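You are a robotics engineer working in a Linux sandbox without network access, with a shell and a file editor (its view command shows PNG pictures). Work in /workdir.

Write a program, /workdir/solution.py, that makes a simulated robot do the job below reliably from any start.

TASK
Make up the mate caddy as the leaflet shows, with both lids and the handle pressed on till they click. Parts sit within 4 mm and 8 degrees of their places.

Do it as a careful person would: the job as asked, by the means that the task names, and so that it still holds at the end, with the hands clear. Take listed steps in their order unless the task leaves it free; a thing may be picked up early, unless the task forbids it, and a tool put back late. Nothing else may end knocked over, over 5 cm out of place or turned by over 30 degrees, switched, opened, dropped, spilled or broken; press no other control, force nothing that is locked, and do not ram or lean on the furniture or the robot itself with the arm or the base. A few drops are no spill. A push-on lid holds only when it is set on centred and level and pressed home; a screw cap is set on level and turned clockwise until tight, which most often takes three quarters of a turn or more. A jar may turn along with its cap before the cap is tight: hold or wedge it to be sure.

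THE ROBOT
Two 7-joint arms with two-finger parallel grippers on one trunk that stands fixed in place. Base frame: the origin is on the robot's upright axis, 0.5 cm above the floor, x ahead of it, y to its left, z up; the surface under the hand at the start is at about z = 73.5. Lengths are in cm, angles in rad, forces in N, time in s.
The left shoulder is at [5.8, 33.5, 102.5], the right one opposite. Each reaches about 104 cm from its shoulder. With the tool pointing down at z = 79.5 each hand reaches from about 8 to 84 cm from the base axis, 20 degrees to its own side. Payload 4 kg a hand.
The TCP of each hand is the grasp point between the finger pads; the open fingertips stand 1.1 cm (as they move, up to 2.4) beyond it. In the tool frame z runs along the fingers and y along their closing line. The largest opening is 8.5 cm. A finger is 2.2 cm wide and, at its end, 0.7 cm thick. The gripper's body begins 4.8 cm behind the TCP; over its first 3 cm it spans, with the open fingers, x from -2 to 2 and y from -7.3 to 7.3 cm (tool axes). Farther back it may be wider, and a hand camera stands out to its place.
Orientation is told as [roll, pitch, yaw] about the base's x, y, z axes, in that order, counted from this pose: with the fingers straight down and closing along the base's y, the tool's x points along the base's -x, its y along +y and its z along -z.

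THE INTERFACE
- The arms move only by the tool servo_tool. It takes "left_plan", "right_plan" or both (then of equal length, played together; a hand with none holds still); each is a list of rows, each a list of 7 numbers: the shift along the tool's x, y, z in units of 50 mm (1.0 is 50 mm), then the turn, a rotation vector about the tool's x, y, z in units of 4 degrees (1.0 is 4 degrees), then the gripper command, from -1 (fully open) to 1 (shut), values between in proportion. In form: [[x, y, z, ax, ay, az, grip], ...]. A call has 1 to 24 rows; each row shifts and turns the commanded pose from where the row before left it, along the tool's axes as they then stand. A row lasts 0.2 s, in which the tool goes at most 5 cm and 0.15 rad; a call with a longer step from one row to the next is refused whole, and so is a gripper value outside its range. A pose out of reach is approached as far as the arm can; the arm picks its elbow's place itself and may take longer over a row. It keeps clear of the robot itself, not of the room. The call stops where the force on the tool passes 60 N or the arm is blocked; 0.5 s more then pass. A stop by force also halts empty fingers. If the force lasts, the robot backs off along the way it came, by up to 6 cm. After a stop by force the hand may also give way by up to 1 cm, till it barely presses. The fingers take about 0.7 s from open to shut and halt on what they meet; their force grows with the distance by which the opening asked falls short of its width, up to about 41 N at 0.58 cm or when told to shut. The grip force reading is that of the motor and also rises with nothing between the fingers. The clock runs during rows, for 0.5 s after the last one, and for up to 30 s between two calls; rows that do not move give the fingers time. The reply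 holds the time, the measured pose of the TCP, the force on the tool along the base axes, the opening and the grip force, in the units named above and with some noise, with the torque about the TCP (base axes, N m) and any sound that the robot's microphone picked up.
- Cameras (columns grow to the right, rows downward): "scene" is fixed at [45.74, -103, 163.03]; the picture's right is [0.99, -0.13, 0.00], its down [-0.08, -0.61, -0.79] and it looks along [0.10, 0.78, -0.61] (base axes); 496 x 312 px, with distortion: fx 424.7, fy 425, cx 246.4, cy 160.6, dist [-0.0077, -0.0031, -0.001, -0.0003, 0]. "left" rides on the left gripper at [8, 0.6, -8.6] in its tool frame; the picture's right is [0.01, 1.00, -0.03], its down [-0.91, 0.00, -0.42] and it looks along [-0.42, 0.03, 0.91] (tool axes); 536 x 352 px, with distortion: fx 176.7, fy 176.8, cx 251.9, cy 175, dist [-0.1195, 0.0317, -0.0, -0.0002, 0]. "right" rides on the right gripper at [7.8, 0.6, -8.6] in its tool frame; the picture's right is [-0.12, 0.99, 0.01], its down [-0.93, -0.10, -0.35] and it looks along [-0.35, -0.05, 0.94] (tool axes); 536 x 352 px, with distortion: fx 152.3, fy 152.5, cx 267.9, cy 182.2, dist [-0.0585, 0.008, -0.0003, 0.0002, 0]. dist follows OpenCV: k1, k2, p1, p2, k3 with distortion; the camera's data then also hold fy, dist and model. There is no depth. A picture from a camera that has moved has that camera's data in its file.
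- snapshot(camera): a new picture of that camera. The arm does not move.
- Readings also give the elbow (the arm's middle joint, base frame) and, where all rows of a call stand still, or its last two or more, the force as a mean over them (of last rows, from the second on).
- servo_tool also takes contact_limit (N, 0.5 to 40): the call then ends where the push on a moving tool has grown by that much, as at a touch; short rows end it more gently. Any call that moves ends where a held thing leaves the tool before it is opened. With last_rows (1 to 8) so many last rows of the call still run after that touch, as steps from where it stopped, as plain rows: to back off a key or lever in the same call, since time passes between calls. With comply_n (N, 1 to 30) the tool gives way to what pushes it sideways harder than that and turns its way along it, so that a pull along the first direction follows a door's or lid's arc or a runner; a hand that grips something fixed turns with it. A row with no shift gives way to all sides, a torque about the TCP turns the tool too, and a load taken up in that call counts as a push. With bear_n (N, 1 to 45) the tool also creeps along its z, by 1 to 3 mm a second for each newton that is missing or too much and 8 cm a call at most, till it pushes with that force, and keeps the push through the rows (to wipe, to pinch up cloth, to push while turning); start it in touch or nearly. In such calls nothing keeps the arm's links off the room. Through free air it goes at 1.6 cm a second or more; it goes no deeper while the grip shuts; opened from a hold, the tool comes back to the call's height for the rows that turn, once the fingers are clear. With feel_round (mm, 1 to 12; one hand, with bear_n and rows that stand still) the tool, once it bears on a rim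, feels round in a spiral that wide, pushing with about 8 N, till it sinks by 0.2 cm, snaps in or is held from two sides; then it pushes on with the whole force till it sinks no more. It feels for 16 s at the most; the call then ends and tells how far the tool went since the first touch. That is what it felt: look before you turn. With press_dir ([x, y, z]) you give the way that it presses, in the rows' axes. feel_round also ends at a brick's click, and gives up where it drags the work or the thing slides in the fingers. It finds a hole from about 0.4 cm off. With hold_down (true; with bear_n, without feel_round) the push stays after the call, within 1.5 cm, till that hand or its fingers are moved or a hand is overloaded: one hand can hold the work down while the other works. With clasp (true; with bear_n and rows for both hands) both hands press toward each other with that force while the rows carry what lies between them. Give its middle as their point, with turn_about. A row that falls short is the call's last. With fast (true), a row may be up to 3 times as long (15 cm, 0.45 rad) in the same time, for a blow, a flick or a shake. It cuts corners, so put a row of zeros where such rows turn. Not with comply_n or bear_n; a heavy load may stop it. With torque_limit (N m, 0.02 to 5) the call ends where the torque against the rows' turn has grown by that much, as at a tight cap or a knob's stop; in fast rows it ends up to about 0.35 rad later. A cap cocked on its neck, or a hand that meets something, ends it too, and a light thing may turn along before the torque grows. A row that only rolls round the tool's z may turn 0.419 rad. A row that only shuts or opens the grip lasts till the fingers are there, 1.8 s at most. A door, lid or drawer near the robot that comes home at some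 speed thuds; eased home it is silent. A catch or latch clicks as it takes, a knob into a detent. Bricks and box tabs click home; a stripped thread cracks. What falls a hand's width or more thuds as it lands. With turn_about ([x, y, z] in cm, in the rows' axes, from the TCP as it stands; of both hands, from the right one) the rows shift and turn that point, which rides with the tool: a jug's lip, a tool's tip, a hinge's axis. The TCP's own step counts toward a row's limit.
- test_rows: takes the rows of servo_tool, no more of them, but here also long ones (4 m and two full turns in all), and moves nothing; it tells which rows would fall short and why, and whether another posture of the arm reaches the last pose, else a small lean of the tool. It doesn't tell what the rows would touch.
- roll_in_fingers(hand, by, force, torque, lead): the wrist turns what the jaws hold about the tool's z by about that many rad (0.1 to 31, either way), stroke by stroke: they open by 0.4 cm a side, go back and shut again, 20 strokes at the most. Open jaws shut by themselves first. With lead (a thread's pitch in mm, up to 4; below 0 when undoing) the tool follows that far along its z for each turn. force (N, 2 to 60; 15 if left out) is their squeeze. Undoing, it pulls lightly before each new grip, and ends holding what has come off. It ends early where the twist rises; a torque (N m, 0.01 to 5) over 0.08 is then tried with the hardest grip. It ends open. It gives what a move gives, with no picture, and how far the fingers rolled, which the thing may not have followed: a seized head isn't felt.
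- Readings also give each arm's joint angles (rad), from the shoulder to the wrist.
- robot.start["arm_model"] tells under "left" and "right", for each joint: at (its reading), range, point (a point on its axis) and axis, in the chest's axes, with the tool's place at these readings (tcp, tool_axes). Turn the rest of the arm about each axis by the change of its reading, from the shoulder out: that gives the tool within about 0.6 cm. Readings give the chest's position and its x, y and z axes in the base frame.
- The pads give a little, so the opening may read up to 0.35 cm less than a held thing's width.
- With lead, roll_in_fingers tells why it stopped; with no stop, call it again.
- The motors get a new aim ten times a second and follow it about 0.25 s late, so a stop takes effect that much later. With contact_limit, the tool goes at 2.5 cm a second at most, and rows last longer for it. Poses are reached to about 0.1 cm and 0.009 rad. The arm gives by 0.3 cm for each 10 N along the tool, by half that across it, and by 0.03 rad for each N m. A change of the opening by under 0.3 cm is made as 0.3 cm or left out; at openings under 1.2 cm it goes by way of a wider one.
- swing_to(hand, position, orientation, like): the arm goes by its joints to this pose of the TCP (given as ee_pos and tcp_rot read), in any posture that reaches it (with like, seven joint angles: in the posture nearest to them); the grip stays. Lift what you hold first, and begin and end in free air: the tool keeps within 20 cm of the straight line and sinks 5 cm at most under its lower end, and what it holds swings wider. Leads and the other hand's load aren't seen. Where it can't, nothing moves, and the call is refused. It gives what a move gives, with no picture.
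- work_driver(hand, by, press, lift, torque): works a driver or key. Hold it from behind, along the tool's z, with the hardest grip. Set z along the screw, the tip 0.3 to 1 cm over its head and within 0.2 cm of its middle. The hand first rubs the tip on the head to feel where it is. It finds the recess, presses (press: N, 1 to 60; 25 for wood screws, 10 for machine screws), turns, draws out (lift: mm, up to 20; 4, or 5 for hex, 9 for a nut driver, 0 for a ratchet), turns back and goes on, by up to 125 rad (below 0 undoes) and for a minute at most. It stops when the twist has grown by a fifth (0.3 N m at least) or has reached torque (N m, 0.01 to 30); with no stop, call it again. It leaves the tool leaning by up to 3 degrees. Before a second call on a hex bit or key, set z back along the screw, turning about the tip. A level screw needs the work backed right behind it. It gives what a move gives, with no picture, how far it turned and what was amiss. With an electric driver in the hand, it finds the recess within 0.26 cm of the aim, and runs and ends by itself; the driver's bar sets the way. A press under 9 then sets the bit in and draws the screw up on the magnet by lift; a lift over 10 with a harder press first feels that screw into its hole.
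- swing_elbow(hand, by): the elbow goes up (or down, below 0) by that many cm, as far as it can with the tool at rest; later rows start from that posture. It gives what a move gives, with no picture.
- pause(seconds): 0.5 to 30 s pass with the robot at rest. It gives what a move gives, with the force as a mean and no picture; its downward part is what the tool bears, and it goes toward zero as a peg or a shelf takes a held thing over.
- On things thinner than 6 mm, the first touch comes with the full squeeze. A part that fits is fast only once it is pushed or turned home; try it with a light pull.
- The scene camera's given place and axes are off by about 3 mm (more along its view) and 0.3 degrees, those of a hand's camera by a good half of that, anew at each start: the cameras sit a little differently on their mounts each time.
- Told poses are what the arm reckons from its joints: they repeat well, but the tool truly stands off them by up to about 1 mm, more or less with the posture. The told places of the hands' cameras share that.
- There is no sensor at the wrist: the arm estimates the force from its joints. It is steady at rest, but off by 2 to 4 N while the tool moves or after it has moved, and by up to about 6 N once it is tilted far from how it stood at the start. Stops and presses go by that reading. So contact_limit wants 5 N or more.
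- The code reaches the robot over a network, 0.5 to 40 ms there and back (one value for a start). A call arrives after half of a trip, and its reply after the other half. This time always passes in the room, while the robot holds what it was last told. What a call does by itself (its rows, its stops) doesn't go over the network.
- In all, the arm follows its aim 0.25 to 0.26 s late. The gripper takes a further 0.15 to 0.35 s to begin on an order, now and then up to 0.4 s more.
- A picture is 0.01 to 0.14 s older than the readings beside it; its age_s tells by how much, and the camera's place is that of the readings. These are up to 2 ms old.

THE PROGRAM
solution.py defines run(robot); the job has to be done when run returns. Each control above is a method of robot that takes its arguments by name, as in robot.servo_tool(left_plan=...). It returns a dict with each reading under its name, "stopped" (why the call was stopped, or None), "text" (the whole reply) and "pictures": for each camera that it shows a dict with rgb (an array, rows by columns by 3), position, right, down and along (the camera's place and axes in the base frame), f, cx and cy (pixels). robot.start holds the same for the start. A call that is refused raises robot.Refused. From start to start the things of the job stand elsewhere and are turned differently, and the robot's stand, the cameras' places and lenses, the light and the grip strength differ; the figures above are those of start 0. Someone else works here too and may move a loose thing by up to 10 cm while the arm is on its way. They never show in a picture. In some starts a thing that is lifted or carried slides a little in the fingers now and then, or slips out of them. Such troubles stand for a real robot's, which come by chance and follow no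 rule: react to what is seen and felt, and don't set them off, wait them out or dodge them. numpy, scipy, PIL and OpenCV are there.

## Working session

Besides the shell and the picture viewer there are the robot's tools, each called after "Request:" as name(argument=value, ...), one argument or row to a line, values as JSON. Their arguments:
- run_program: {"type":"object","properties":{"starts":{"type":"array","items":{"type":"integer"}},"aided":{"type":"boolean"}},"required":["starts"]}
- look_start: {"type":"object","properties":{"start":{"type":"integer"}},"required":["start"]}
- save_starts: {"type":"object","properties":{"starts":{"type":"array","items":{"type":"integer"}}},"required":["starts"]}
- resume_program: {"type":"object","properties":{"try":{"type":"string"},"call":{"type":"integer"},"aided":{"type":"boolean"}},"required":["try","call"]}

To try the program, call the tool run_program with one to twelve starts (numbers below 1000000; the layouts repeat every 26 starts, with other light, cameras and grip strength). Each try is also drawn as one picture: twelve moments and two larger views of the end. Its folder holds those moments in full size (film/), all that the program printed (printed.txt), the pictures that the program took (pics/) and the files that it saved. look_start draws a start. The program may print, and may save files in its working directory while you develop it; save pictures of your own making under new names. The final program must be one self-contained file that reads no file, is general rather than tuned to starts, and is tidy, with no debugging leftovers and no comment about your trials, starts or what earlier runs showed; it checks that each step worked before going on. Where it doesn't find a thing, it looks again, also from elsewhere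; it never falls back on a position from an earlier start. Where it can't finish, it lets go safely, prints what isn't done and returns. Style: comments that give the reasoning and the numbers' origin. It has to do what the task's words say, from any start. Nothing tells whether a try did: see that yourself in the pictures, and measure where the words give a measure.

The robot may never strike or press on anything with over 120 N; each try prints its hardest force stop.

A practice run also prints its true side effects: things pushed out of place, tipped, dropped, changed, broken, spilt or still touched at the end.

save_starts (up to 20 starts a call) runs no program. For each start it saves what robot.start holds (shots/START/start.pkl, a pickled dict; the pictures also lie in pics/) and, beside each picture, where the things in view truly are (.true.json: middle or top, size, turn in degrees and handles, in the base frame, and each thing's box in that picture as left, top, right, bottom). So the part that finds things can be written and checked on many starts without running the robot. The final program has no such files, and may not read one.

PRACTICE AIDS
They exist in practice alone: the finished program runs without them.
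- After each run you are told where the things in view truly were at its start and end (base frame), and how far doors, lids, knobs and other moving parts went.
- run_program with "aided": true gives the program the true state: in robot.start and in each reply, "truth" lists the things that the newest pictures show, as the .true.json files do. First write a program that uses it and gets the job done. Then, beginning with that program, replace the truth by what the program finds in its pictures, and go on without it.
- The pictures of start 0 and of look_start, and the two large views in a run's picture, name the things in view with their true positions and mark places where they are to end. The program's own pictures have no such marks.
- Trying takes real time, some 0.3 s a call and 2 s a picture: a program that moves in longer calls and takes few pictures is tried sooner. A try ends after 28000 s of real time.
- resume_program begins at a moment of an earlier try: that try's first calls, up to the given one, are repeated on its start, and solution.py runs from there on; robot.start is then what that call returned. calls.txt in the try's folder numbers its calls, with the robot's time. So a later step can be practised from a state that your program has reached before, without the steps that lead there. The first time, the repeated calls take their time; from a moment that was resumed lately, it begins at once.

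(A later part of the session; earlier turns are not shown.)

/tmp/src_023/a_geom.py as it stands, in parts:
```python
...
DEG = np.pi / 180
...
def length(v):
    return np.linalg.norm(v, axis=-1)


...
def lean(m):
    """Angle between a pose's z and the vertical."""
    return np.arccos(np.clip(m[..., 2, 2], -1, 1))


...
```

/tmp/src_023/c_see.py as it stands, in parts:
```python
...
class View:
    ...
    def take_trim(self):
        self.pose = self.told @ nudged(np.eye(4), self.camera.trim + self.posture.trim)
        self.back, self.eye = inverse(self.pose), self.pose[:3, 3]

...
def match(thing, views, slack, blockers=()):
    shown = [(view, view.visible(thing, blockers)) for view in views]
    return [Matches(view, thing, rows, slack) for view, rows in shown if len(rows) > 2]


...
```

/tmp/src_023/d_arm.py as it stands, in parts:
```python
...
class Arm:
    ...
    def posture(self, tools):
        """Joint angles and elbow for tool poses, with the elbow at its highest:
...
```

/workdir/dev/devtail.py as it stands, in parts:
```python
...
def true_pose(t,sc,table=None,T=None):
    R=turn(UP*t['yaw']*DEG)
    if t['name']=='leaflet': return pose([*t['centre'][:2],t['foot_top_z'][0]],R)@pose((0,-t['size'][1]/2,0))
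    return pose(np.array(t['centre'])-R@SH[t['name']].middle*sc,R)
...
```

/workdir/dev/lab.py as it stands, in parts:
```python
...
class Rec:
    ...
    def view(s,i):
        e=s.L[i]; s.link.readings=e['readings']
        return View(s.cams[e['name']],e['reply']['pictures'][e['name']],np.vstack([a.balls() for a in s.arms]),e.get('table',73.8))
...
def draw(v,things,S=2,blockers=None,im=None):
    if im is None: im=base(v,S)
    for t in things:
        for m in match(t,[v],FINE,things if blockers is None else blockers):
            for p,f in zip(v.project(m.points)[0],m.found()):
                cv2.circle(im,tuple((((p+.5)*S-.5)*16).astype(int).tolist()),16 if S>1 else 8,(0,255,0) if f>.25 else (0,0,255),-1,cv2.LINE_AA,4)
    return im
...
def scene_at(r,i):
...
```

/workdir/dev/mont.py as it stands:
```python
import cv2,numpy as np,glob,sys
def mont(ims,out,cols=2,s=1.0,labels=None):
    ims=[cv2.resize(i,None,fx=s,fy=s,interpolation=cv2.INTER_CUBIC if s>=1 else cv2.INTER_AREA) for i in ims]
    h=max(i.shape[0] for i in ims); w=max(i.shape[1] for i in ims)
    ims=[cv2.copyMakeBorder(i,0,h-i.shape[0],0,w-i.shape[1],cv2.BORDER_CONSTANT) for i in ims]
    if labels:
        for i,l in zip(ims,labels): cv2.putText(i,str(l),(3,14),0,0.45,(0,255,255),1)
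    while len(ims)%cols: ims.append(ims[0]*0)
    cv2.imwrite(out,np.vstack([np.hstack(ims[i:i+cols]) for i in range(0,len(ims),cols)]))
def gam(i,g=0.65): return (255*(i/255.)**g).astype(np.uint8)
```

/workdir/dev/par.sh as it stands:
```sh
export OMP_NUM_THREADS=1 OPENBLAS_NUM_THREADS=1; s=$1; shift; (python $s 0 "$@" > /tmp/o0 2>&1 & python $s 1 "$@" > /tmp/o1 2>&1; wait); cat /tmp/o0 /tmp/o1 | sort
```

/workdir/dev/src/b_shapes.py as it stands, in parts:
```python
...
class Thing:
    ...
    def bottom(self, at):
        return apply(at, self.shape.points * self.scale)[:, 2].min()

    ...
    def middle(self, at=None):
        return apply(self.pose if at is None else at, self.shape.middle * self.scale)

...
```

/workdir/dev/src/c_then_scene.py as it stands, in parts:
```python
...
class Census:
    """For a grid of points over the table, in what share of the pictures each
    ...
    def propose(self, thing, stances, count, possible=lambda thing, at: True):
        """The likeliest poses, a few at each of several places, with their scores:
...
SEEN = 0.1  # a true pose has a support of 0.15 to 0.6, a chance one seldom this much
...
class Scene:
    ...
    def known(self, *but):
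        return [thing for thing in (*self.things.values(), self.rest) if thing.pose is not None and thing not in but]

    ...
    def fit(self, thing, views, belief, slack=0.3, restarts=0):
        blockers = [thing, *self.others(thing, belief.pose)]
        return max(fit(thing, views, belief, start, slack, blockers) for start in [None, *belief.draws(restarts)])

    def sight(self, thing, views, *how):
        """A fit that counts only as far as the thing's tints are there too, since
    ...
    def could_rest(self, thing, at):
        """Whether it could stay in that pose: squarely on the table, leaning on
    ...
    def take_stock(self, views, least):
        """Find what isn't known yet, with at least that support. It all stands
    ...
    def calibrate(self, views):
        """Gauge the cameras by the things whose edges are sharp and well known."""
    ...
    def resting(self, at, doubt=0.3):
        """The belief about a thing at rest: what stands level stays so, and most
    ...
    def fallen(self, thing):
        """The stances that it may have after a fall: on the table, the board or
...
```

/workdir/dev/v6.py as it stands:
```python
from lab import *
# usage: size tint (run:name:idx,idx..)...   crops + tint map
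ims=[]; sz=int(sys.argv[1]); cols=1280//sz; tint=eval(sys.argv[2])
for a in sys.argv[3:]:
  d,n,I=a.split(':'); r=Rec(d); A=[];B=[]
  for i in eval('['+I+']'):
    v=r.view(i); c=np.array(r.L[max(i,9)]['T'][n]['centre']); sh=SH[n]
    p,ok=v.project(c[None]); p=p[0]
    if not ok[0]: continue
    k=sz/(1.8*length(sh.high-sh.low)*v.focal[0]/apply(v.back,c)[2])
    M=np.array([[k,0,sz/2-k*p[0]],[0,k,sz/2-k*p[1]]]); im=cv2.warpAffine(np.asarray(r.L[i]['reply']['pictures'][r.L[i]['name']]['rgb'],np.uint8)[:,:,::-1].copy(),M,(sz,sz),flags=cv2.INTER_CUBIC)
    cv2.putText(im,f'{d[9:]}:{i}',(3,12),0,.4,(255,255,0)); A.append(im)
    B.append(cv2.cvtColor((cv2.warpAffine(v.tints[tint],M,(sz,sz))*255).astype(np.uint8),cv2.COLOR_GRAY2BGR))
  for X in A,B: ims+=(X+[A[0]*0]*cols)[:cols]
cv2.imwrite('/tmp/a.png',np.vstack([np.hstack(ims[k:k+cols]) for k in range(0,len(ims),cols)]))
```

```bash
cd /workdir/dev && python sum.py 024 22
```

```text
### 024_start23 ['END real 3266 cpu 431'] {'sugar tin': 10, 'yerba tin lid': 24, 'sugar tin lid': 41} {}
    side [19] caddy handle: 0.07(251)/0.30 d 2.99 err [-0.52 -2.51 -1.28] lean 0.0/0 dyaw -1.8 BIGERR cpu 0.3
    side [19] bombilla: -0.00(159)/0.27 d 2.01 err [-1.28 -1.64 -0.12] lean 0.0/0 BIGERR cpu 0.2
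    side [21] bombilla: 0.27(159)/0.31 d 0.00 err [-1.28 -1.64 -0.12] lean 0.0/0 BIGERR cpu 0.0
    side [23] bombilla: 0.26(159)/0.30 d 0.00 err [-1.28 -1.64 -0.12] lean 0.0/0 BIGERR cpu 0.0
    side [27] bombilla: 0.03(154)/0.26 d 0.00 err [-1.28 -1.64 -0.12] lean 0.0/0 BIGERR cpu 0.0
    side [29] bombilla: 0.06(156)/0.28 d 0.00 err [-1.28 -1.64 -0.12] lean 0.0/0 BIGERR cpu 0.0
    side [33] bombilla: 0.26(159)/0.30 d 0.00 err [-1.28 -1.64 -0.12] lean 0.0/0 BIGERR cpu 0.0
    side [35] bombilla: 0.27(159)/0.31 d 0.00 err [-1.28 -1.64 -0.12] lean 0.0/0 BIGERR cpu 0.0
    side [37] bombilla: 0.28(159)/0.31 d 0.00 err [-1.28 -1.64 -0.12] lean 0.0/0 BIGERR cpu 0.0
    side [41] bombilla: 0.24(154)/0.27 d 0.00 err [-1.28 -1.64 -0.12] lean 0.0/0 BIGERR cpu 0.0
    side [43] bombilla: 0.27(159)/0.31 d 0.00 err [-1.28 -1.64 -0.12] lean 0.0/0 BIGERR cpu 0.0
    track [45] mate caddy box: 0.22(862)/0.28 d 2.73 err [-0.67 -2.03 -1.57] lean 0.0/0 dyaw -0.4 BIGERR cpu 1.1
   RESULT yerba tin False seen [-2.13 0.28 1.61] 0.0 true [ 0.01 0.16 -0. ] 0
    side [51] bombilla: 0.19(307)/0.21 d 0.00 err [-1.28 -1.64 -0.12] lean 0.0/0 BIGERR cpu 0.0
    side [53] bombilla: 0.19(158)/0.23 d 0.00 err [-1.28 -1.64 -0.12] lean 0.0/0 BIGERR cpu 0.0
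    side [55] bombilla: 0.26(169)/0.29 d 0.00 err [-1.28 -1.64 -0.12] lean 0.0/0 BIGERR cpu 0.0
    #176 300.7 servo_t r n=8 … stopped in row 5 (right hand): the held thing left the tool; the commanded pose is now the measured one
   sugar tin: it slipped out of the fingers
    RECOVER [61] sugar tin: 0.00(516)/0.31 d 20.66 err [-0.05 -0.06 -0.05] lean 90.4/90 cpu 3.3
    RECOVER [65] sugar tin: 0.31(949)/0.32 d 0.13 err [ 0.01 -0.01 -0.01] lean 90.6/90 cpu 5.6
    side [67] bombilla: 0.14(315)/0.17 d 0.00 err [-1.28 -1.64 -0.12] lean 0.0/0 BIGERR cpu 0.0
    side [69] bombilla: 0.13(315)/0.17 d 0.00 err [-1.28 -1.64 -0.12] lean 0.0/0 BIGERR cpu 0.0
   ... 425
### 024_start40 ['The caddy is made up.', 'END real 758 cpu 97'] {} {}
    track [121] caddy handle: 0.45(457)/0.45 d 0.23 err [ 0.17 -0.27 -0.15] lean 0.0/0 dyaw -0.4 BIGERR cpu 0.4
### 024_start41 ['The caddy is made up.', 'END real 832 cpu 116'] {} {}
    #81 170.5 servo_t l n=4 [ … stopped in row 4 (left hand): the held thing left the tool; the commanded pose is now the measured one
   well plate: it slipped out of the fingers
    RECOVER [27] well plate: 0.03(1511)/0.45 d 2.62 err [-0.08 -0.01 -0.01] lean 6.1/6 dyaw 0.1 cpu 6.9
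    RECOVER [31] well plate: 0.45(2996)/0.45 d 0.04 err [-0.07 -0.02 -0.02] lean 6.1/6 dyaw 0.1 cpu 10.4
    MOVED ribbed rest [74.2, 19.9, 75.8] -103.0 0 -> [74.4, 20.9, 75.8] -103.0 0
### 024_start46 ['The caddy is made up.', 'END real 764 cpu 99'] {} {}
### 024_start48 ['The caddy is made up.', 'END real 929 cpu 116'] {'bombilla': 4} {}
   bombilla: it leans in its tube
    load [127] bombilla: 0.25(122)/0.32 d 0.33 err [0.08 0.24 1.61] lean 2.5/3 BIGERR cpu 0.2
    load [129] bombilla: 0.18(127)/0.30 d 1.21 err [-0.04 0.1 0.43] lean 0.7/0 BIGERR cpu 0.2
    load [131] bombilla: 0.23(127)/0.25 d 0.04 err [-0.04 0.15 0.44] lean 0.2/0 BIGERR cpu 0.2
   bombilla: it leans in its tube
   bombilla: it leans in its tube
### 024_start49 ['The caddy is made up.', 'END real 807 cpu 99'] {} {}
   well plate: the fingers met something
    RECOVER [27] well plate: 0.50(1506)/0.50 d 0.19 err [ 0.07 -0.07 -0. ] lean 6.0/6 dyaw -0.0 cpu 5.8
### 024_start50 ['END real 849 cpu 115'] {} {'bombilla': 0.52}
    #374 528.0 servo_t r n=17 … stopped in row 9 (right hand): the held thing left the tool; the commanded pose is now the measured one
   caddy handle: it slipped out of the fingers
    RECOVER [131] caddy handle: 0.01(963)/0.42 d 26.24 err [-0.01 -0.03 -0.05] lean 99.2/99 dyaw 0.2 cpu 7.0
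    RECOVER [135] caddy handle: 0.42(2159)/0.42 d 0.08 err [-0.03 -0.04 -0.05] lean 99.1/99 dyaw 0.2 cpu 9.7
   RESULT bombilla False seen [ 0.04 0.42 -0.03] 3.0 true [0.04 0.51 0.07] 4
   Not done: bombilla
### 024_start51 ['The caddy is made up.', 'END real 2019 cpu 171'] {'caddy handle': 2} {}
    #274 391.8 servo_t r n=3 … stopped in row 3 (right hand): the held thing left the tool; the commanded pose is now the measured one
   mate gourd: it slipped out of the fingers
    RECOVER [97] mate gourd: UNSEEN 0.02(578)/0.15 d 0.00 err [-2.2 -0.11 2.3 ] lean 0.1/0 BIGERR cpu 3.1
    RECOVER [106] mate gourd: 0.01(869)/0.19 d 8.22 err [ 0.12 -0.64 -0.89] lean 83.9/0 BIGERR cpu 6.6
    #383 677.1 servo_t l n=12 … the left upper arm leant on something, up to 73 N | hardest press of base, trunk or arm so far: 73 N | stops so far: 1 | 
    #391 703.8 servo_t l n=12 … the left upper arm leant on something, up to 72 N | hardest press of base, trunk or arm so far: 73 N | stops so far: 2 | 
    #399 731.0 servo_t l n=12 … the left upper arm leant on something, up to 65 N | hardest press of base, trunk or arm so far: 73 N | stops so far: 3 | 
    #407 757.9 servo_t l n=12 … the left upper arm leant on something, up to 74 N | hardest press of base, trunk or arm so far: 73 N | stops so far: 4 | 
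    #415 784.8 servo_t l n=12 … the left upper arm leant on something, up to 70 N | hardest press of base, trunk or arm so far: 73 N | stops so far: 5 | 
    #423 812.0 servo_t l n=12 … the left upper arm leant on something, up to 76 N | hardest press of base, trunk or arm so far: 76 N | stops so far: 6 | 
    #431 839.1 servo_t l n=12 … the left upper arm leant on something, up to 67 N | hardest press of base, trunk or arm so far: 76 N | stops so far: 7 | 
    #439 866.3 servo_t l n=12 … the left upper arm leant on something, up to 73 N | hardest press of base, trunk or arm so far: 76 N | stops so far: 8 | 
    #447 893.0 servo_t l n=12 … the left upper arm leant on something, up to 73 N | hardest press of base, trunk or arm so far: 76 N | stops so far: 9 | 
    RECOVER [107] mate gourd: 0.18(981)/0.21 d 0.13 err [ 0.1 -0.75 -0.89] lean 83.6/0 BIGERR cpu 6.0
    track [109] mate gourd: 0.21(264)/0.25 d 0.36 err [-0.04 -0.57 -0.78] lean 83.3/0 BIGERR cpu 0.2
    track [111] mate gourd: 0.23(224)/0.26 d 0.27 err [-0.08 -0.45 -0.64] lean 83.0/0 BIGERR cpu 0.2
    track [113] mate gourd: 0.20(190)/0.21 d 0.13 err [-0.07 -0.5 -0.68] lean 83.3/0 BIGERR cpu 0.2
    MOVED mate gourd [49.1, -22.9, 77.4] 7.0 0 -> [49.1, -21.5, 77.4] 21.0 0
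   mate gourd: the fingers didn't get it
    RECOVER [117] mate gourd: UNSEEN 0.11(470)/0.13 d 0.00 err [ 0.13 -2. -0.68] lean 83.3/0 BIGERR cpu 2.7
    RECOVER [126] mate gourd: 0.17(847)/0.18 d 0.91 err [ 0.02 -1.1 -0.72] lean 83.2/0 BIGERR cpu 5.3
    #578 1215.4 servo_t l n=1 … the left upper arm leant on something, up to 86 N | hardest press of base, trunk or arm so far: 85 N | stops so far: 10 |
   ... 53
### 024_start53 ['The caddy is made up.', 'END real 815 cpu 104'] {} {}
    #242 344.6 servo_t r n=17 … stopped in row 7 (right hand): the held thing left the tool; the commanded pose is now the measured one
   sugar tin lid: it slipped out of the fingers
    RECOVER [85] sugar tin lid: 0.00(633)/0.58 d 6.45 err [-0.07 -0.04 0.24] lean 0.3/0 cpu 4.0
    RECOVER [89] sugar tin lid: 0.45(1325)/0.46 d 0.08 err [-0.06 -0.05 0.16] lean 0.5/0 cpu 2.9
### 024_start54 ['The caddy is made up.', 'END real 757 cpu 97'] {} {}
### 024_start55 ['The caddy is made up.', 'END real 903 cpu 119'] {} {}
    #96 213.9 servo_t r n=3 [ … stopped in row 3 (right hand): the held thing left the tool; the commanded pose is now the measured one
   well plate: it slipped out of the fingers
    RECOVER [31] well plate: 0.06(1502)/0.55 d 3.34 err [-0.04 0. -0.01] lean 0.1/0 dyaw 0.3 cpu 5.6
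    RECOVER [35] well plate: 0.51(2333)/0.51 d 0.01 err [-0.04 0.01 -0. ] lean 0.1/0 dyaw 0.3 cpu 10.8
    #299 469.8 servo_t r n=10 … stopped in row 4 (right hand): the held thing left the tool; the commanded pose is now the measured one
   sugar tin lid: it slipped out of the fingers
    RECOVER [103] sugar tin lid: 0.01(686)/0.44 d 8.28 err [-0.02 0.03 0.08] lean 0.6/0 cpu 2.4
    RECOVER [107] sugar tin lid: 0.43(1288)/0.43 d 0.02 err [-0.02 0.04 0.1 ] lean 0.7/0 cpu 2.6
### 024_start56 ['END real 3088 cpu 605'] {'sugar tin': 5, 'yerba tin lid': 2, 'sugar tin lid': 8} {'bombilla': 8.98}
    side [19] caddy handle: 0.02(263)/0.28 d 3.91 err [ 2.77 2.05 -1.27] lean 0.0/0 dyaw -0.9 BIGERR cpu 0.3
    side [19] bombilla: 0.06(152)/0.30 d 2.00 err [ 1.25 1.52 -0.14] lean 0.0/0 BIGERR cpu 0.2
    side [21] bombilla: 0.31(157)/0.33 d 0.00 err [ 1.25 1.52 -0.14] lean 0.0/0 BIGERR cpu 0.0
    side [23] sugar tin: 0.09(180)/0.27 d 3.19 err [ 1.03 3.09 -0.13] lean 0.0/0 BIGERR cpu 0.2
    side [23] bombilla: 0.30(157)/0.33 d 0.00 err [ 1.25 1.52 -0.14] lean 0.0/0 BIGERR cpu 0.0
    side [27] bombilla: 0.29(157)/0.32 d 0.00 err [ 1.25 1.52 -0.14] lean 0.0/0 BIGERR cpu 0.0
    side [29] bombilla: 0.29(157)/0.33 d 0.00 err [ 1.25 1.52 -0.14] lean 0.0/0 BIGERR cpu 0.0
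    side [33] bombilla: 0.29(157)/0.32 d 0.00 err [ 1.25 1.52 -0.14] lean 0.0/0 BIGERR cpu 0.0
    side [35] bombilla: 0.30(157)/0.33 d 0.00 err [ 1.25 1.52 -0.14] lean 0.0/0 BIGERR cpu 0.0
    side [37] bombilla: 0.28(157)/0.32 d 0.00 err [ 1.25 1.52 -0.14] lean 0.0/0 BIGERR cpu 0.0
    side [41] bombilla: 0.30(157)/0.33 d 0.00 err [ 1.25 1.52 -0.14] lean 0.0/0 BIGERR cpu 0.0
    side [43] bombilla: 0.31(157)/0.33 d 0.00 err [ 1.25 1.52 -0.14] lean 0.0/0 BIGERR cpu 0.0
    side [47] bombilla: 0.30(157)/0.33 d 0.00 err [ 1.25 1.52 -0.14] lean 0.0/0 BIGERR cpu 0.0
    track [47] sugar tin: 0.18(300)/0.15 d 0.09 err [ 0.94 3.11 -0.12] lean 0.0/0 BIGERR cpu 0.2
    side [49] bombilla: 0.29(157)/0.33 d 0.00 err [ 1.25 1.52 -0.14] lean 0.0/0 BIGERR cpu 0.0
    track [49] sugar tin: 0.17(256)/0.18 d 0.10 err [ 1.04 3.09 -0.14] lean 0.0/0 BIGERR cpu 0.2
    side [51] bombilla: 0.31(157)/0.34 d 0.00 err [ 1.25 1.52 -0.14] lean 0.0/0 BIGERR cpu 0.0
    side [53] bombilla: 0.30(157)/0.34 d 0.00 err [ 1.25 1.52 -0.14] lean 0.0/0 BIGERR cpu 0.0
   sugar tin: it has been moved
    side [55] bombilla: 0.31(157)/0.33 d 0.00 err [ 1.25 1.52 -0.14] lean 0.0/0 BIGERR cpu 0.0
    side [57] bombilla: 0.30(157)/0.33 d 0.00 err [ 1.25 1.52 -0.14] lean 0.0/0 BIGERR cpu 0.0
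    side [59] bombilla: 0.29(157)/0.33 d 0.00 err [ 1.25 1.52 -0.14] lean 0.0/0 BIGERR cpu 0.0
   ... 291
```

```bash
cd /workdir/dev && cat > t21.py <<'E'
from lab import *
for d in sys.argv[2:][int(sys.argv[1])::2]:
    r=Rec(d); S=Scene(r.link,r.arms); S.cameras=r.cams; V=[r.view(i) for i in range(1,10)]
    f=S.calibrate
    def g(v):
        f(v); print(d,len(S.known()),len(v),{k[0]:(c.trim/c.doubt).round(1).tolist() for k,c in r.cams.items()},round(S.table-r.table,2),round(S.box.scale/r.sc,3))
    S.calibrate=g; S.take_stock(V,SEEN); V+=[r.view(i) for i in range(10,18)]; S.calibrate(V)
    c=r.cams['scene']; v=V[8]; c.trim[:]=0; v.posture.trim[:]=0; v.take_trim()
    cv2.imwrite(f'/tmp/s{sys.argv[1]}.png',draw(v,S.known(S.rest),3)[150:750,100:1380])
E
sh par.sh t21.py 024_start23 024_start56; python -c "
import cv2,numpy as np
cv2.imwrite('/tmp/a.png',np.vstack([cv2.imread('/tmp/s0.png'),cv2.imread('/tmp/s1.png')]))"; grep -n -B7 -m1 "leant on" ../runs/024_start51/printed.txt | cut -c1-330
```

```text
024_start23 1 9 {'l': [-0.2, 0.2, -0.3, 0.3, 0.5, -0.2], 'r': [0.1, -0.3, 0.2, 0.5, 0.2, -1.2], 's': [0.1, -0.0, 0.0, 0.1, 0.3, -0.0]} 0.16 0.96
024_start23 12 17 {'l': [1.5, 1.4, -0.9, 0.2, -0.0, 0.2], 'r': [1.0, 0.4, -0.3, 0.3, 1.6, -1.6], 's': [0.7, 0.1, -1.4, 0.3, 0.6, 1.1]} -0.02 0.993
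024_start23 2 9 {'l': [1.1, 1.2, -0.1, 0.7, -1.1, -0.2], 'r': [-1.3, -1.0, 0.4, -0.3, 2.2, -1.9], 's': [0.2, -0.4, -0.7, -0.3, 0.6, 0.4]} -0.19 0.99
024_start23 3 9 {'l': [1.1, 1.2, -0.0, 0.7, -0.9, -0.2], 'r': [-1.3, -1.0, 0.4, -0.4, 2.1, -1.8], 's': [0.1, -0.4, -0.8, -0.3, 0.6, 0.3]} -0.16 0.989
024_start56 1 9 {'l': [-0.0, 0.1, -0.5, -0.5, 0.3, -0.1], 'r': [0.0, 0.1, 0.7, 0.4, 0.2, -0.5], 's': [0.4, -0.5, -0.2, 0.8, 0.7, 0.2]} 0.22 0.961
024_start56 12 17 {'l': [-0.1, 0.7, -0.2, 0.0, -0.5, 0.7], 'r': [1.5, 0.0, 0.4, -0.6, -0.6, 0.9], 's': [0.0, -0.5, -1.7, 0.3, 1.3, -0.8]} -0.07 0.996
024_start56 2 9 {'l': [-0.2, 0.3, -0.1, 0.6, -1.8, 0.2], 'r': [-0.2, -0.3, 0.4, 0.5, -0.4, 0.5], 's': [0.5, -0.0, -1.1, 1.0, 0.9, -0.2]} -0.06 0.993
024_start56 3 9 {'l': [-0.2, 0.4, -0.3, 0.5, -1.7, 0.2], 'r': [0.1, -0.3, 0.3, 0.3, -0.5, 0.5], 's': [0.3, 0.2, -0.1, 0.9, 1.0, -1.1]} -0.04 0.993
403-   #376 652.7 servo_t r n=24 [27.27, -51.82, 93.38] F [1.8, -1.2, -2.0] w 8.51 q [-2.1, 0.4, -1.7, 2.3, 0.6, 0.8, 0.9] 
404-   #377 655.0 servo_t r n=9 [23.01, -64.89, 101.59] F [1.0, 0.0, -2.7] w 8.51 q [-2.0, 0.4, -1.3, 1.8, 0.4, 1.3, 0.6] 
405-   #378 656.9 swing_e r n=0 [23.09, -64.89, 101.57] F [2.0, -1.8, -1.8] w 8.51 q [-1.6, 0.2, -0.7, 1.8, 0.2, 1.2, 0.9] right hand out of reach, approached as far as the arm can: row 1
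406-   #379 659.3 swing_t r n=0 [22.99, -64.96, 101.53] F [1.1, -1.7, -3.5] w 8.51 q [-1.1, 0.2, -0.0, 1.8, 0.0, 1.2, 1.1] 
407-   #380 664.6 servo_t l n=24 [32.34, 6.92, 96.78] F [0.3, 1.2, -1.1] w 8.51 q [-0.9, -0.4, -1.6, 2.2, -0.2, 0.6, 1.5] 
408-   #381 668.9 servo_t l n=12 [37.03, -22.25, 93.46] F [-0.5, -0.3, -0.6] w 8.51 q [-1.6, -0.8, -2.7, 1.4, 0.5, 0.8, 1.5] 
409-   #382 674.4 servo_t l n=24 [27.75, 36.0, 93.42] F [0.8, 0.2, -0.8] w 8.51 q [-1.8, 0.6, -2.1, 2.5, 0.8, 0.9, 0.2] 
410:   #383 677.1 servo_t l n=12 [27.32, 48.41, 93.48] F [-0.2, 1.4, -1.0] w 8.51 q [-1.9, 0.8, -1.9, 2.3, 0.8, 1.1, 0.2] the left upper arm leant on something, up to 73 N | hardest press of base, trunk or arm so far: 73 N | stops so far: 1 | stopped in row 7 (left hand): the arm was blocked (upper arm on something outside); the
```

View /tmp/a.png

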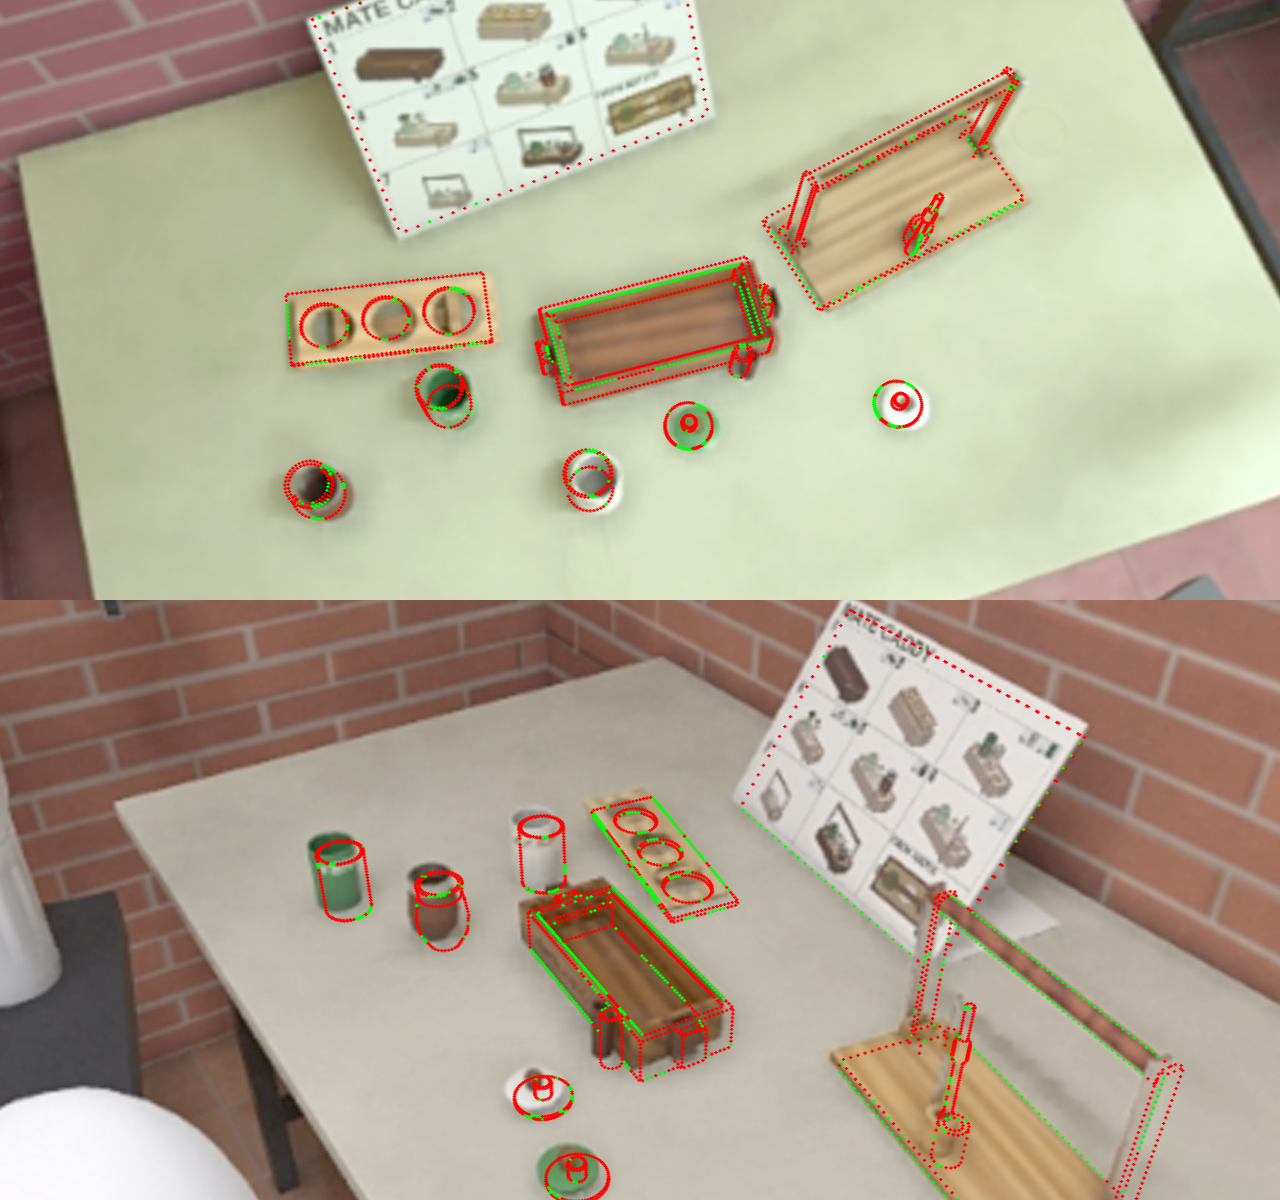

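```bash
cd /workdir/dev && cat > t22.py <<'E'
import glob,re,numpy as np,sys
for d in sorted(d for p in sys.argv[1:] for d in glob.glob(f'/workdir/runs/{p}*')):
    Q=[];P=[]
    for l in open(d+'/printed.txt'):
        m=re.match(r' +#(\d+) \S+ \S+ ([lr]) .*?(\[.*?\]).* q (\[.*?\])',l)
        if m and int(m[1])>6: Q.append(eval(m[4])); P.append(eval(m[3]))
    Q=np.array(Q); P=np.array(P); x=5.8+42*np.sin(Q[:,1])*np.cos(Q[:,0]); y=33.5-42*np.sin(Q[:,1])*np.sin(Q[:,0])
    if x.min()<0 or y.max()>52 or (abs(Q[:,2])>1.57).any(): print(d[14:],'elbow minx %.0f maxy %.0f twisted %d negq2 %d  tcp minx %.0f max|y| %.0f'%(x.min(),y.max(),(abs(Q[:,2])>1.57).sum(),(Q[:,1]<0).sum(),P[:,0].min(),abs(P[:,1]).max()))
E
python t22.py 020 021 023 024; python - <<'E'
from lab import *
ims=[]
for d in ('023_start25','024_start51'):
    r=Rec(d)
    ims+=[np.asarray(r.L[i]['reply']['pictures'][r.L[i]['name']]['rgb'],np.uint8)[:,:,::-1].copy() for i in (9,1)]
mont(ims,'/tmp/a.png',2,1.15)
E
```

```text
020_start12 elbow minx -15 maxy 67 twisted 99 negq2 87  tcp minx 23 max|y| 65
020_start3 elbow minx -9 maxy 56 twisted 1 negq2 5  tcp minx 23 max|y| 65
020_start6 elbow minx -8 maxy 63 twisted 2 negq2 2  tcp minx 23 max|y| 65
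021_start14 elbow minx -2 maxy 41 twisted 0 negq2 2  tcp minx 23 max|y| 65
021_start18 elbow minx -6 maxy 47 twisted 1 negq2 4  tcp minx 23 max|y| 65
021_start19 elbow minx -6 maxy 45 twisted 1 negq2 15  tcp minx 23 max|y| 65
021_start20 elbow minx -6 maxy 42 twisted 0 negq2 10  tcp minx 23 max|y| 65
021_start21 elbow minx -4 maxy 47 twisted 3 negq2 7  tcp minx 23 max|y| 65
021_start22 elbow minx -6 maxy 46 twisted 0 negq2 10  tcp minx 23 max|y| 65
021_start25 elbow minx 2 maxy 55 twisted 0 negq2 2  tcp minx 23 max|y| 65
021_start26 elbow minx -6 maxy 51 twisted 0 negq2 10  tcp minx 20 max|y| 68
023_start13 elbow minx 2 maxy 53 twisted 0 negq2 2  tcp minx 23 max|y| 65
023_start23 elbow minx -2 maxy 53 twisted 0 negq2 18  tcp minx 23 max|y| 65
023_start25 elbow minx 2 maxy 55 twisted 0 negq2 2  tcp minx 23 max|y| 65
023_start40 elbow minx -2 maxy 61 twisted 0 negq2 10  tcp minx 23 max|y| 65
023_start41 elbow minx -6 maxy 56 twisted 0 negq2 26  tcp minx 23 max|y| 65
023_start46 elbow minx -6 maxy 69 twisted 3 negq2 38  tcp minx 23 max|y| 65
024_start23 elbow minx -4 maxy 51 twisted 14 negq2 18  tcp minx 23 max|y| 65
024_start41 elbow minx -3 maxy 53 twisted 0 negq2 3  tcp minx 23 max|y| 65
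024_start48 elbow minx 1 maxy 46 twisted 1 negq2 3  tcp minx 23 max|y| 65
024_start50 elbow minx -2 maxy 66 twisted 0 negq2 3  tcp minx 23 max|y| 65
024_start51 elbow minx -7 maxy 62 twisted 226 negq2 150  tcp minx 23 max|y| 65
024_start53 elbow minx 2 maxy 56 twisted 0 negq2 2  tcp minx 23 max|y| 65
024_start54 elbow minx -3 maxy 47 twisted 1 negq2 4  tcp minx 23 max|y| 65
024_start55 elbow minx -2 maxy 61 twisted 0 negq2 3  tcp minx 23 max|y| 65
024_start56 elbow minx -6 maxy 70 twisted 30 negq2 31  tcp minx 23 max|y| 65
```

View /tmp/a.png

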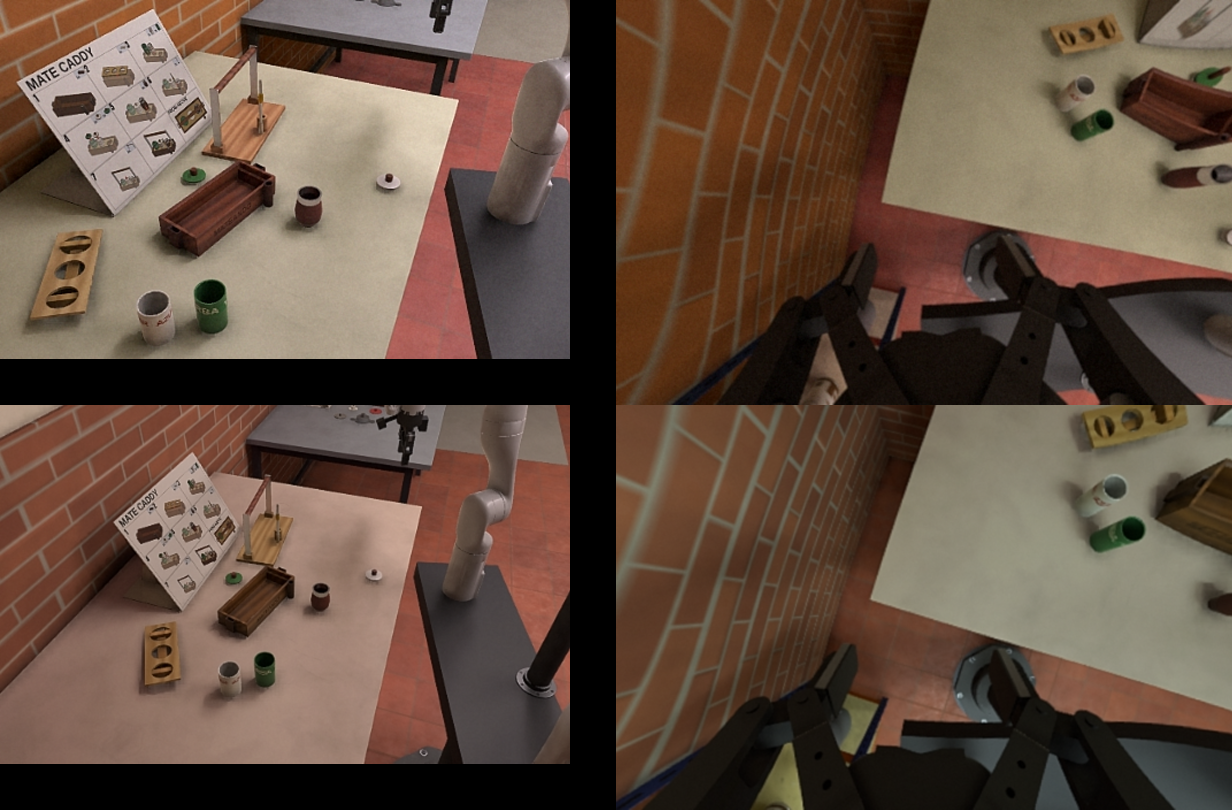

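```bash
cd /workdir/dev && cat > t23.py <<'E'
from lab import *
d,n,i=sys.argv[1],sys.argv[2],int(sys.argv[3])
r=Rec(d); S=scene_at(r,i); k=i-1
while r.L[k]['name']!='scene': k-=1
V=[r.view(j) for j in range(k+1,i+1)]; t=S.things[n]; T=r.L[i]['T'][n]; print(T)
C=Census(S,V,S.known(t),t.middle(),30)
for poss in (S.could_rest,lambda *a:True):
  P=C.propose(t,S.fallen(t),48,poss); print(len(P))
  for j,(s,at) in enumerate(P):
    e=t.middle(at)-T['centre']
    if length(e)<7 or j<3: print(j,round(s,2),e,round(lean(at)/DEG),round(t.bottom(at)-S.table,1),S.could_rest(t,at))
if T['tilt']<2:
    at=true_pose(T,r.sc); print('true',S.could_rest(t,at),S.sight(t,V,S.resting(at)).support,S.fit(t,V,S.resting(at)).support, [(round(s,2),t.middle(a)-T['centre']) for s,a in C.propose(t,[(np.eye(3),0)],2)])
E
python t23.py 024_start51 "mate gourd" 97; python t23.py 021_start22 bombilla 181;  python v6.py 213 DARK "024_start51:mate gourd:*range(94,104)"
```

```text
{'name': 'mate gourd', 'centre': [49.3, -23.0, 77.4], 'size': [5.5, 5.5, 7.5], 'yaw': 8.0, 'tilt': 0, 'foot_top_z': [73.6, 81.1]}
48
0 0.48 [ 0.3   1.39 -1.07] 90 0.0 True
1 0.48 [-0.2   0.89 -1.07] 90 0.0 True
2 0.47 [-0.2   0.39 -1.07] 90 0.0 True
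3 0.47 [-0.2  -0.61 -1.07] 90 0.0 True
4 0.46 [-0.2  -0.11 -1.07] 90 0.0 True
5 0.46 [ 1.3   0.89 -1.07] 90 0.0 True
14 0.24 [ 0.8  -2.61  2.93] 120 2.8 True
15 0.23 [ 1.8  -2.61  2.26] 60 2.8 True
22 0.21 [ 1.8  -2.61  2.93] 120 2.8 True
24 0.21 [ 1.8  -2.61  1.73] 90 2.8 True
26 0.2 [ 0.8   3.89 -1.07] 90 0.0 True
30 0.19 [ 2.3  -1.11  3.96] 60 4.5 True
33 0.17 [ 2.8  -2.11  2.26] 60 2.8 True
34 0.17 [-0.7  -3.11 -1.07] 90 0.0 True
48
0 0.52 [-0.2   0.39 -0.54] 60 0.0 False
1 0.52 [ 0.8  -1.11 -0.54] 60 0.0 False
2 0.51 [ 0.3  -0.11 -0.54] 60 0.0 False
3 0.5 [ 0.3  -0.11  0.66] 60 1.2 False
4 0.5 [-0.2  -0.11  0.66] 60 1.2 False
5 0.48 [-0.2   0.89  0.66] 60 1.2 False
6 0.36 [-0.2   2.39  1.73] 90 2.8 False
7 0.34 [0.3  3.89 2.26] 60 2.8 False
8 0.32 [0.3  3.39 2.26] 60 2.8 False
9 0.32 [0.3  3.39 3.96] 60 4.5 False
10 0.3 [-0.2   3.39  3.96] 60 4.5 False
11 0.3 [-0.2   3.39  3.96] 60 4.5 False
18 0.25 [ 1.3  -2.61  3.96] 60 4.5 False
19 0.25 [ 0.8  -1.61  3.96] 60 4.5 False
22 0.24 [ 1.8  -1.61  3.96] 60 4.5 False
23 0.24 [-0.7   3.89 -0.54] 60 0.0 False
24 0.24 [ 0.8  -2.61  2.93] 120 2.8 True
30 0.22 [ 0.3  -1.11  4.63] 120 4.5 False
34 0.22 [-0.2  -1.11  4.76] 25 4.5 False
39 0.21 [ 0.8  -3.61 -0.54] 60 0.0 False
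true True 0.4844500517205183 0.4844500517205183 [(0.45, array([ 0.3 , -0.11, -0.08])), (0.32, array([-0.2 ,  2.39, -0.08]))]
{'name': 'bombilla', 'centre': [78.8, -13.0, 74.7], 'size': [1.2, 1.2, 14.7], 'yaw': 137.0, 'tilt': 90, 'foot_top_z': [73.8, 75.6]}
48
0 0.45 [-19.25 -32.76   4.11] 79 2.8 True
1 0.42 [-18.25 -27.76   5.33] 112 2.8 True
2 0.41 [-18.75 -28.76   4.96] 124 1.2 True
48
0 0.45 [-19.25 -32.76   4.11] 79 2.8 True
1 0.42 [-18.25 -27.76   5.33] 112 2.8 True
2 0.41 [-18.75 -28.76   4.96] 124 1.2 True
```

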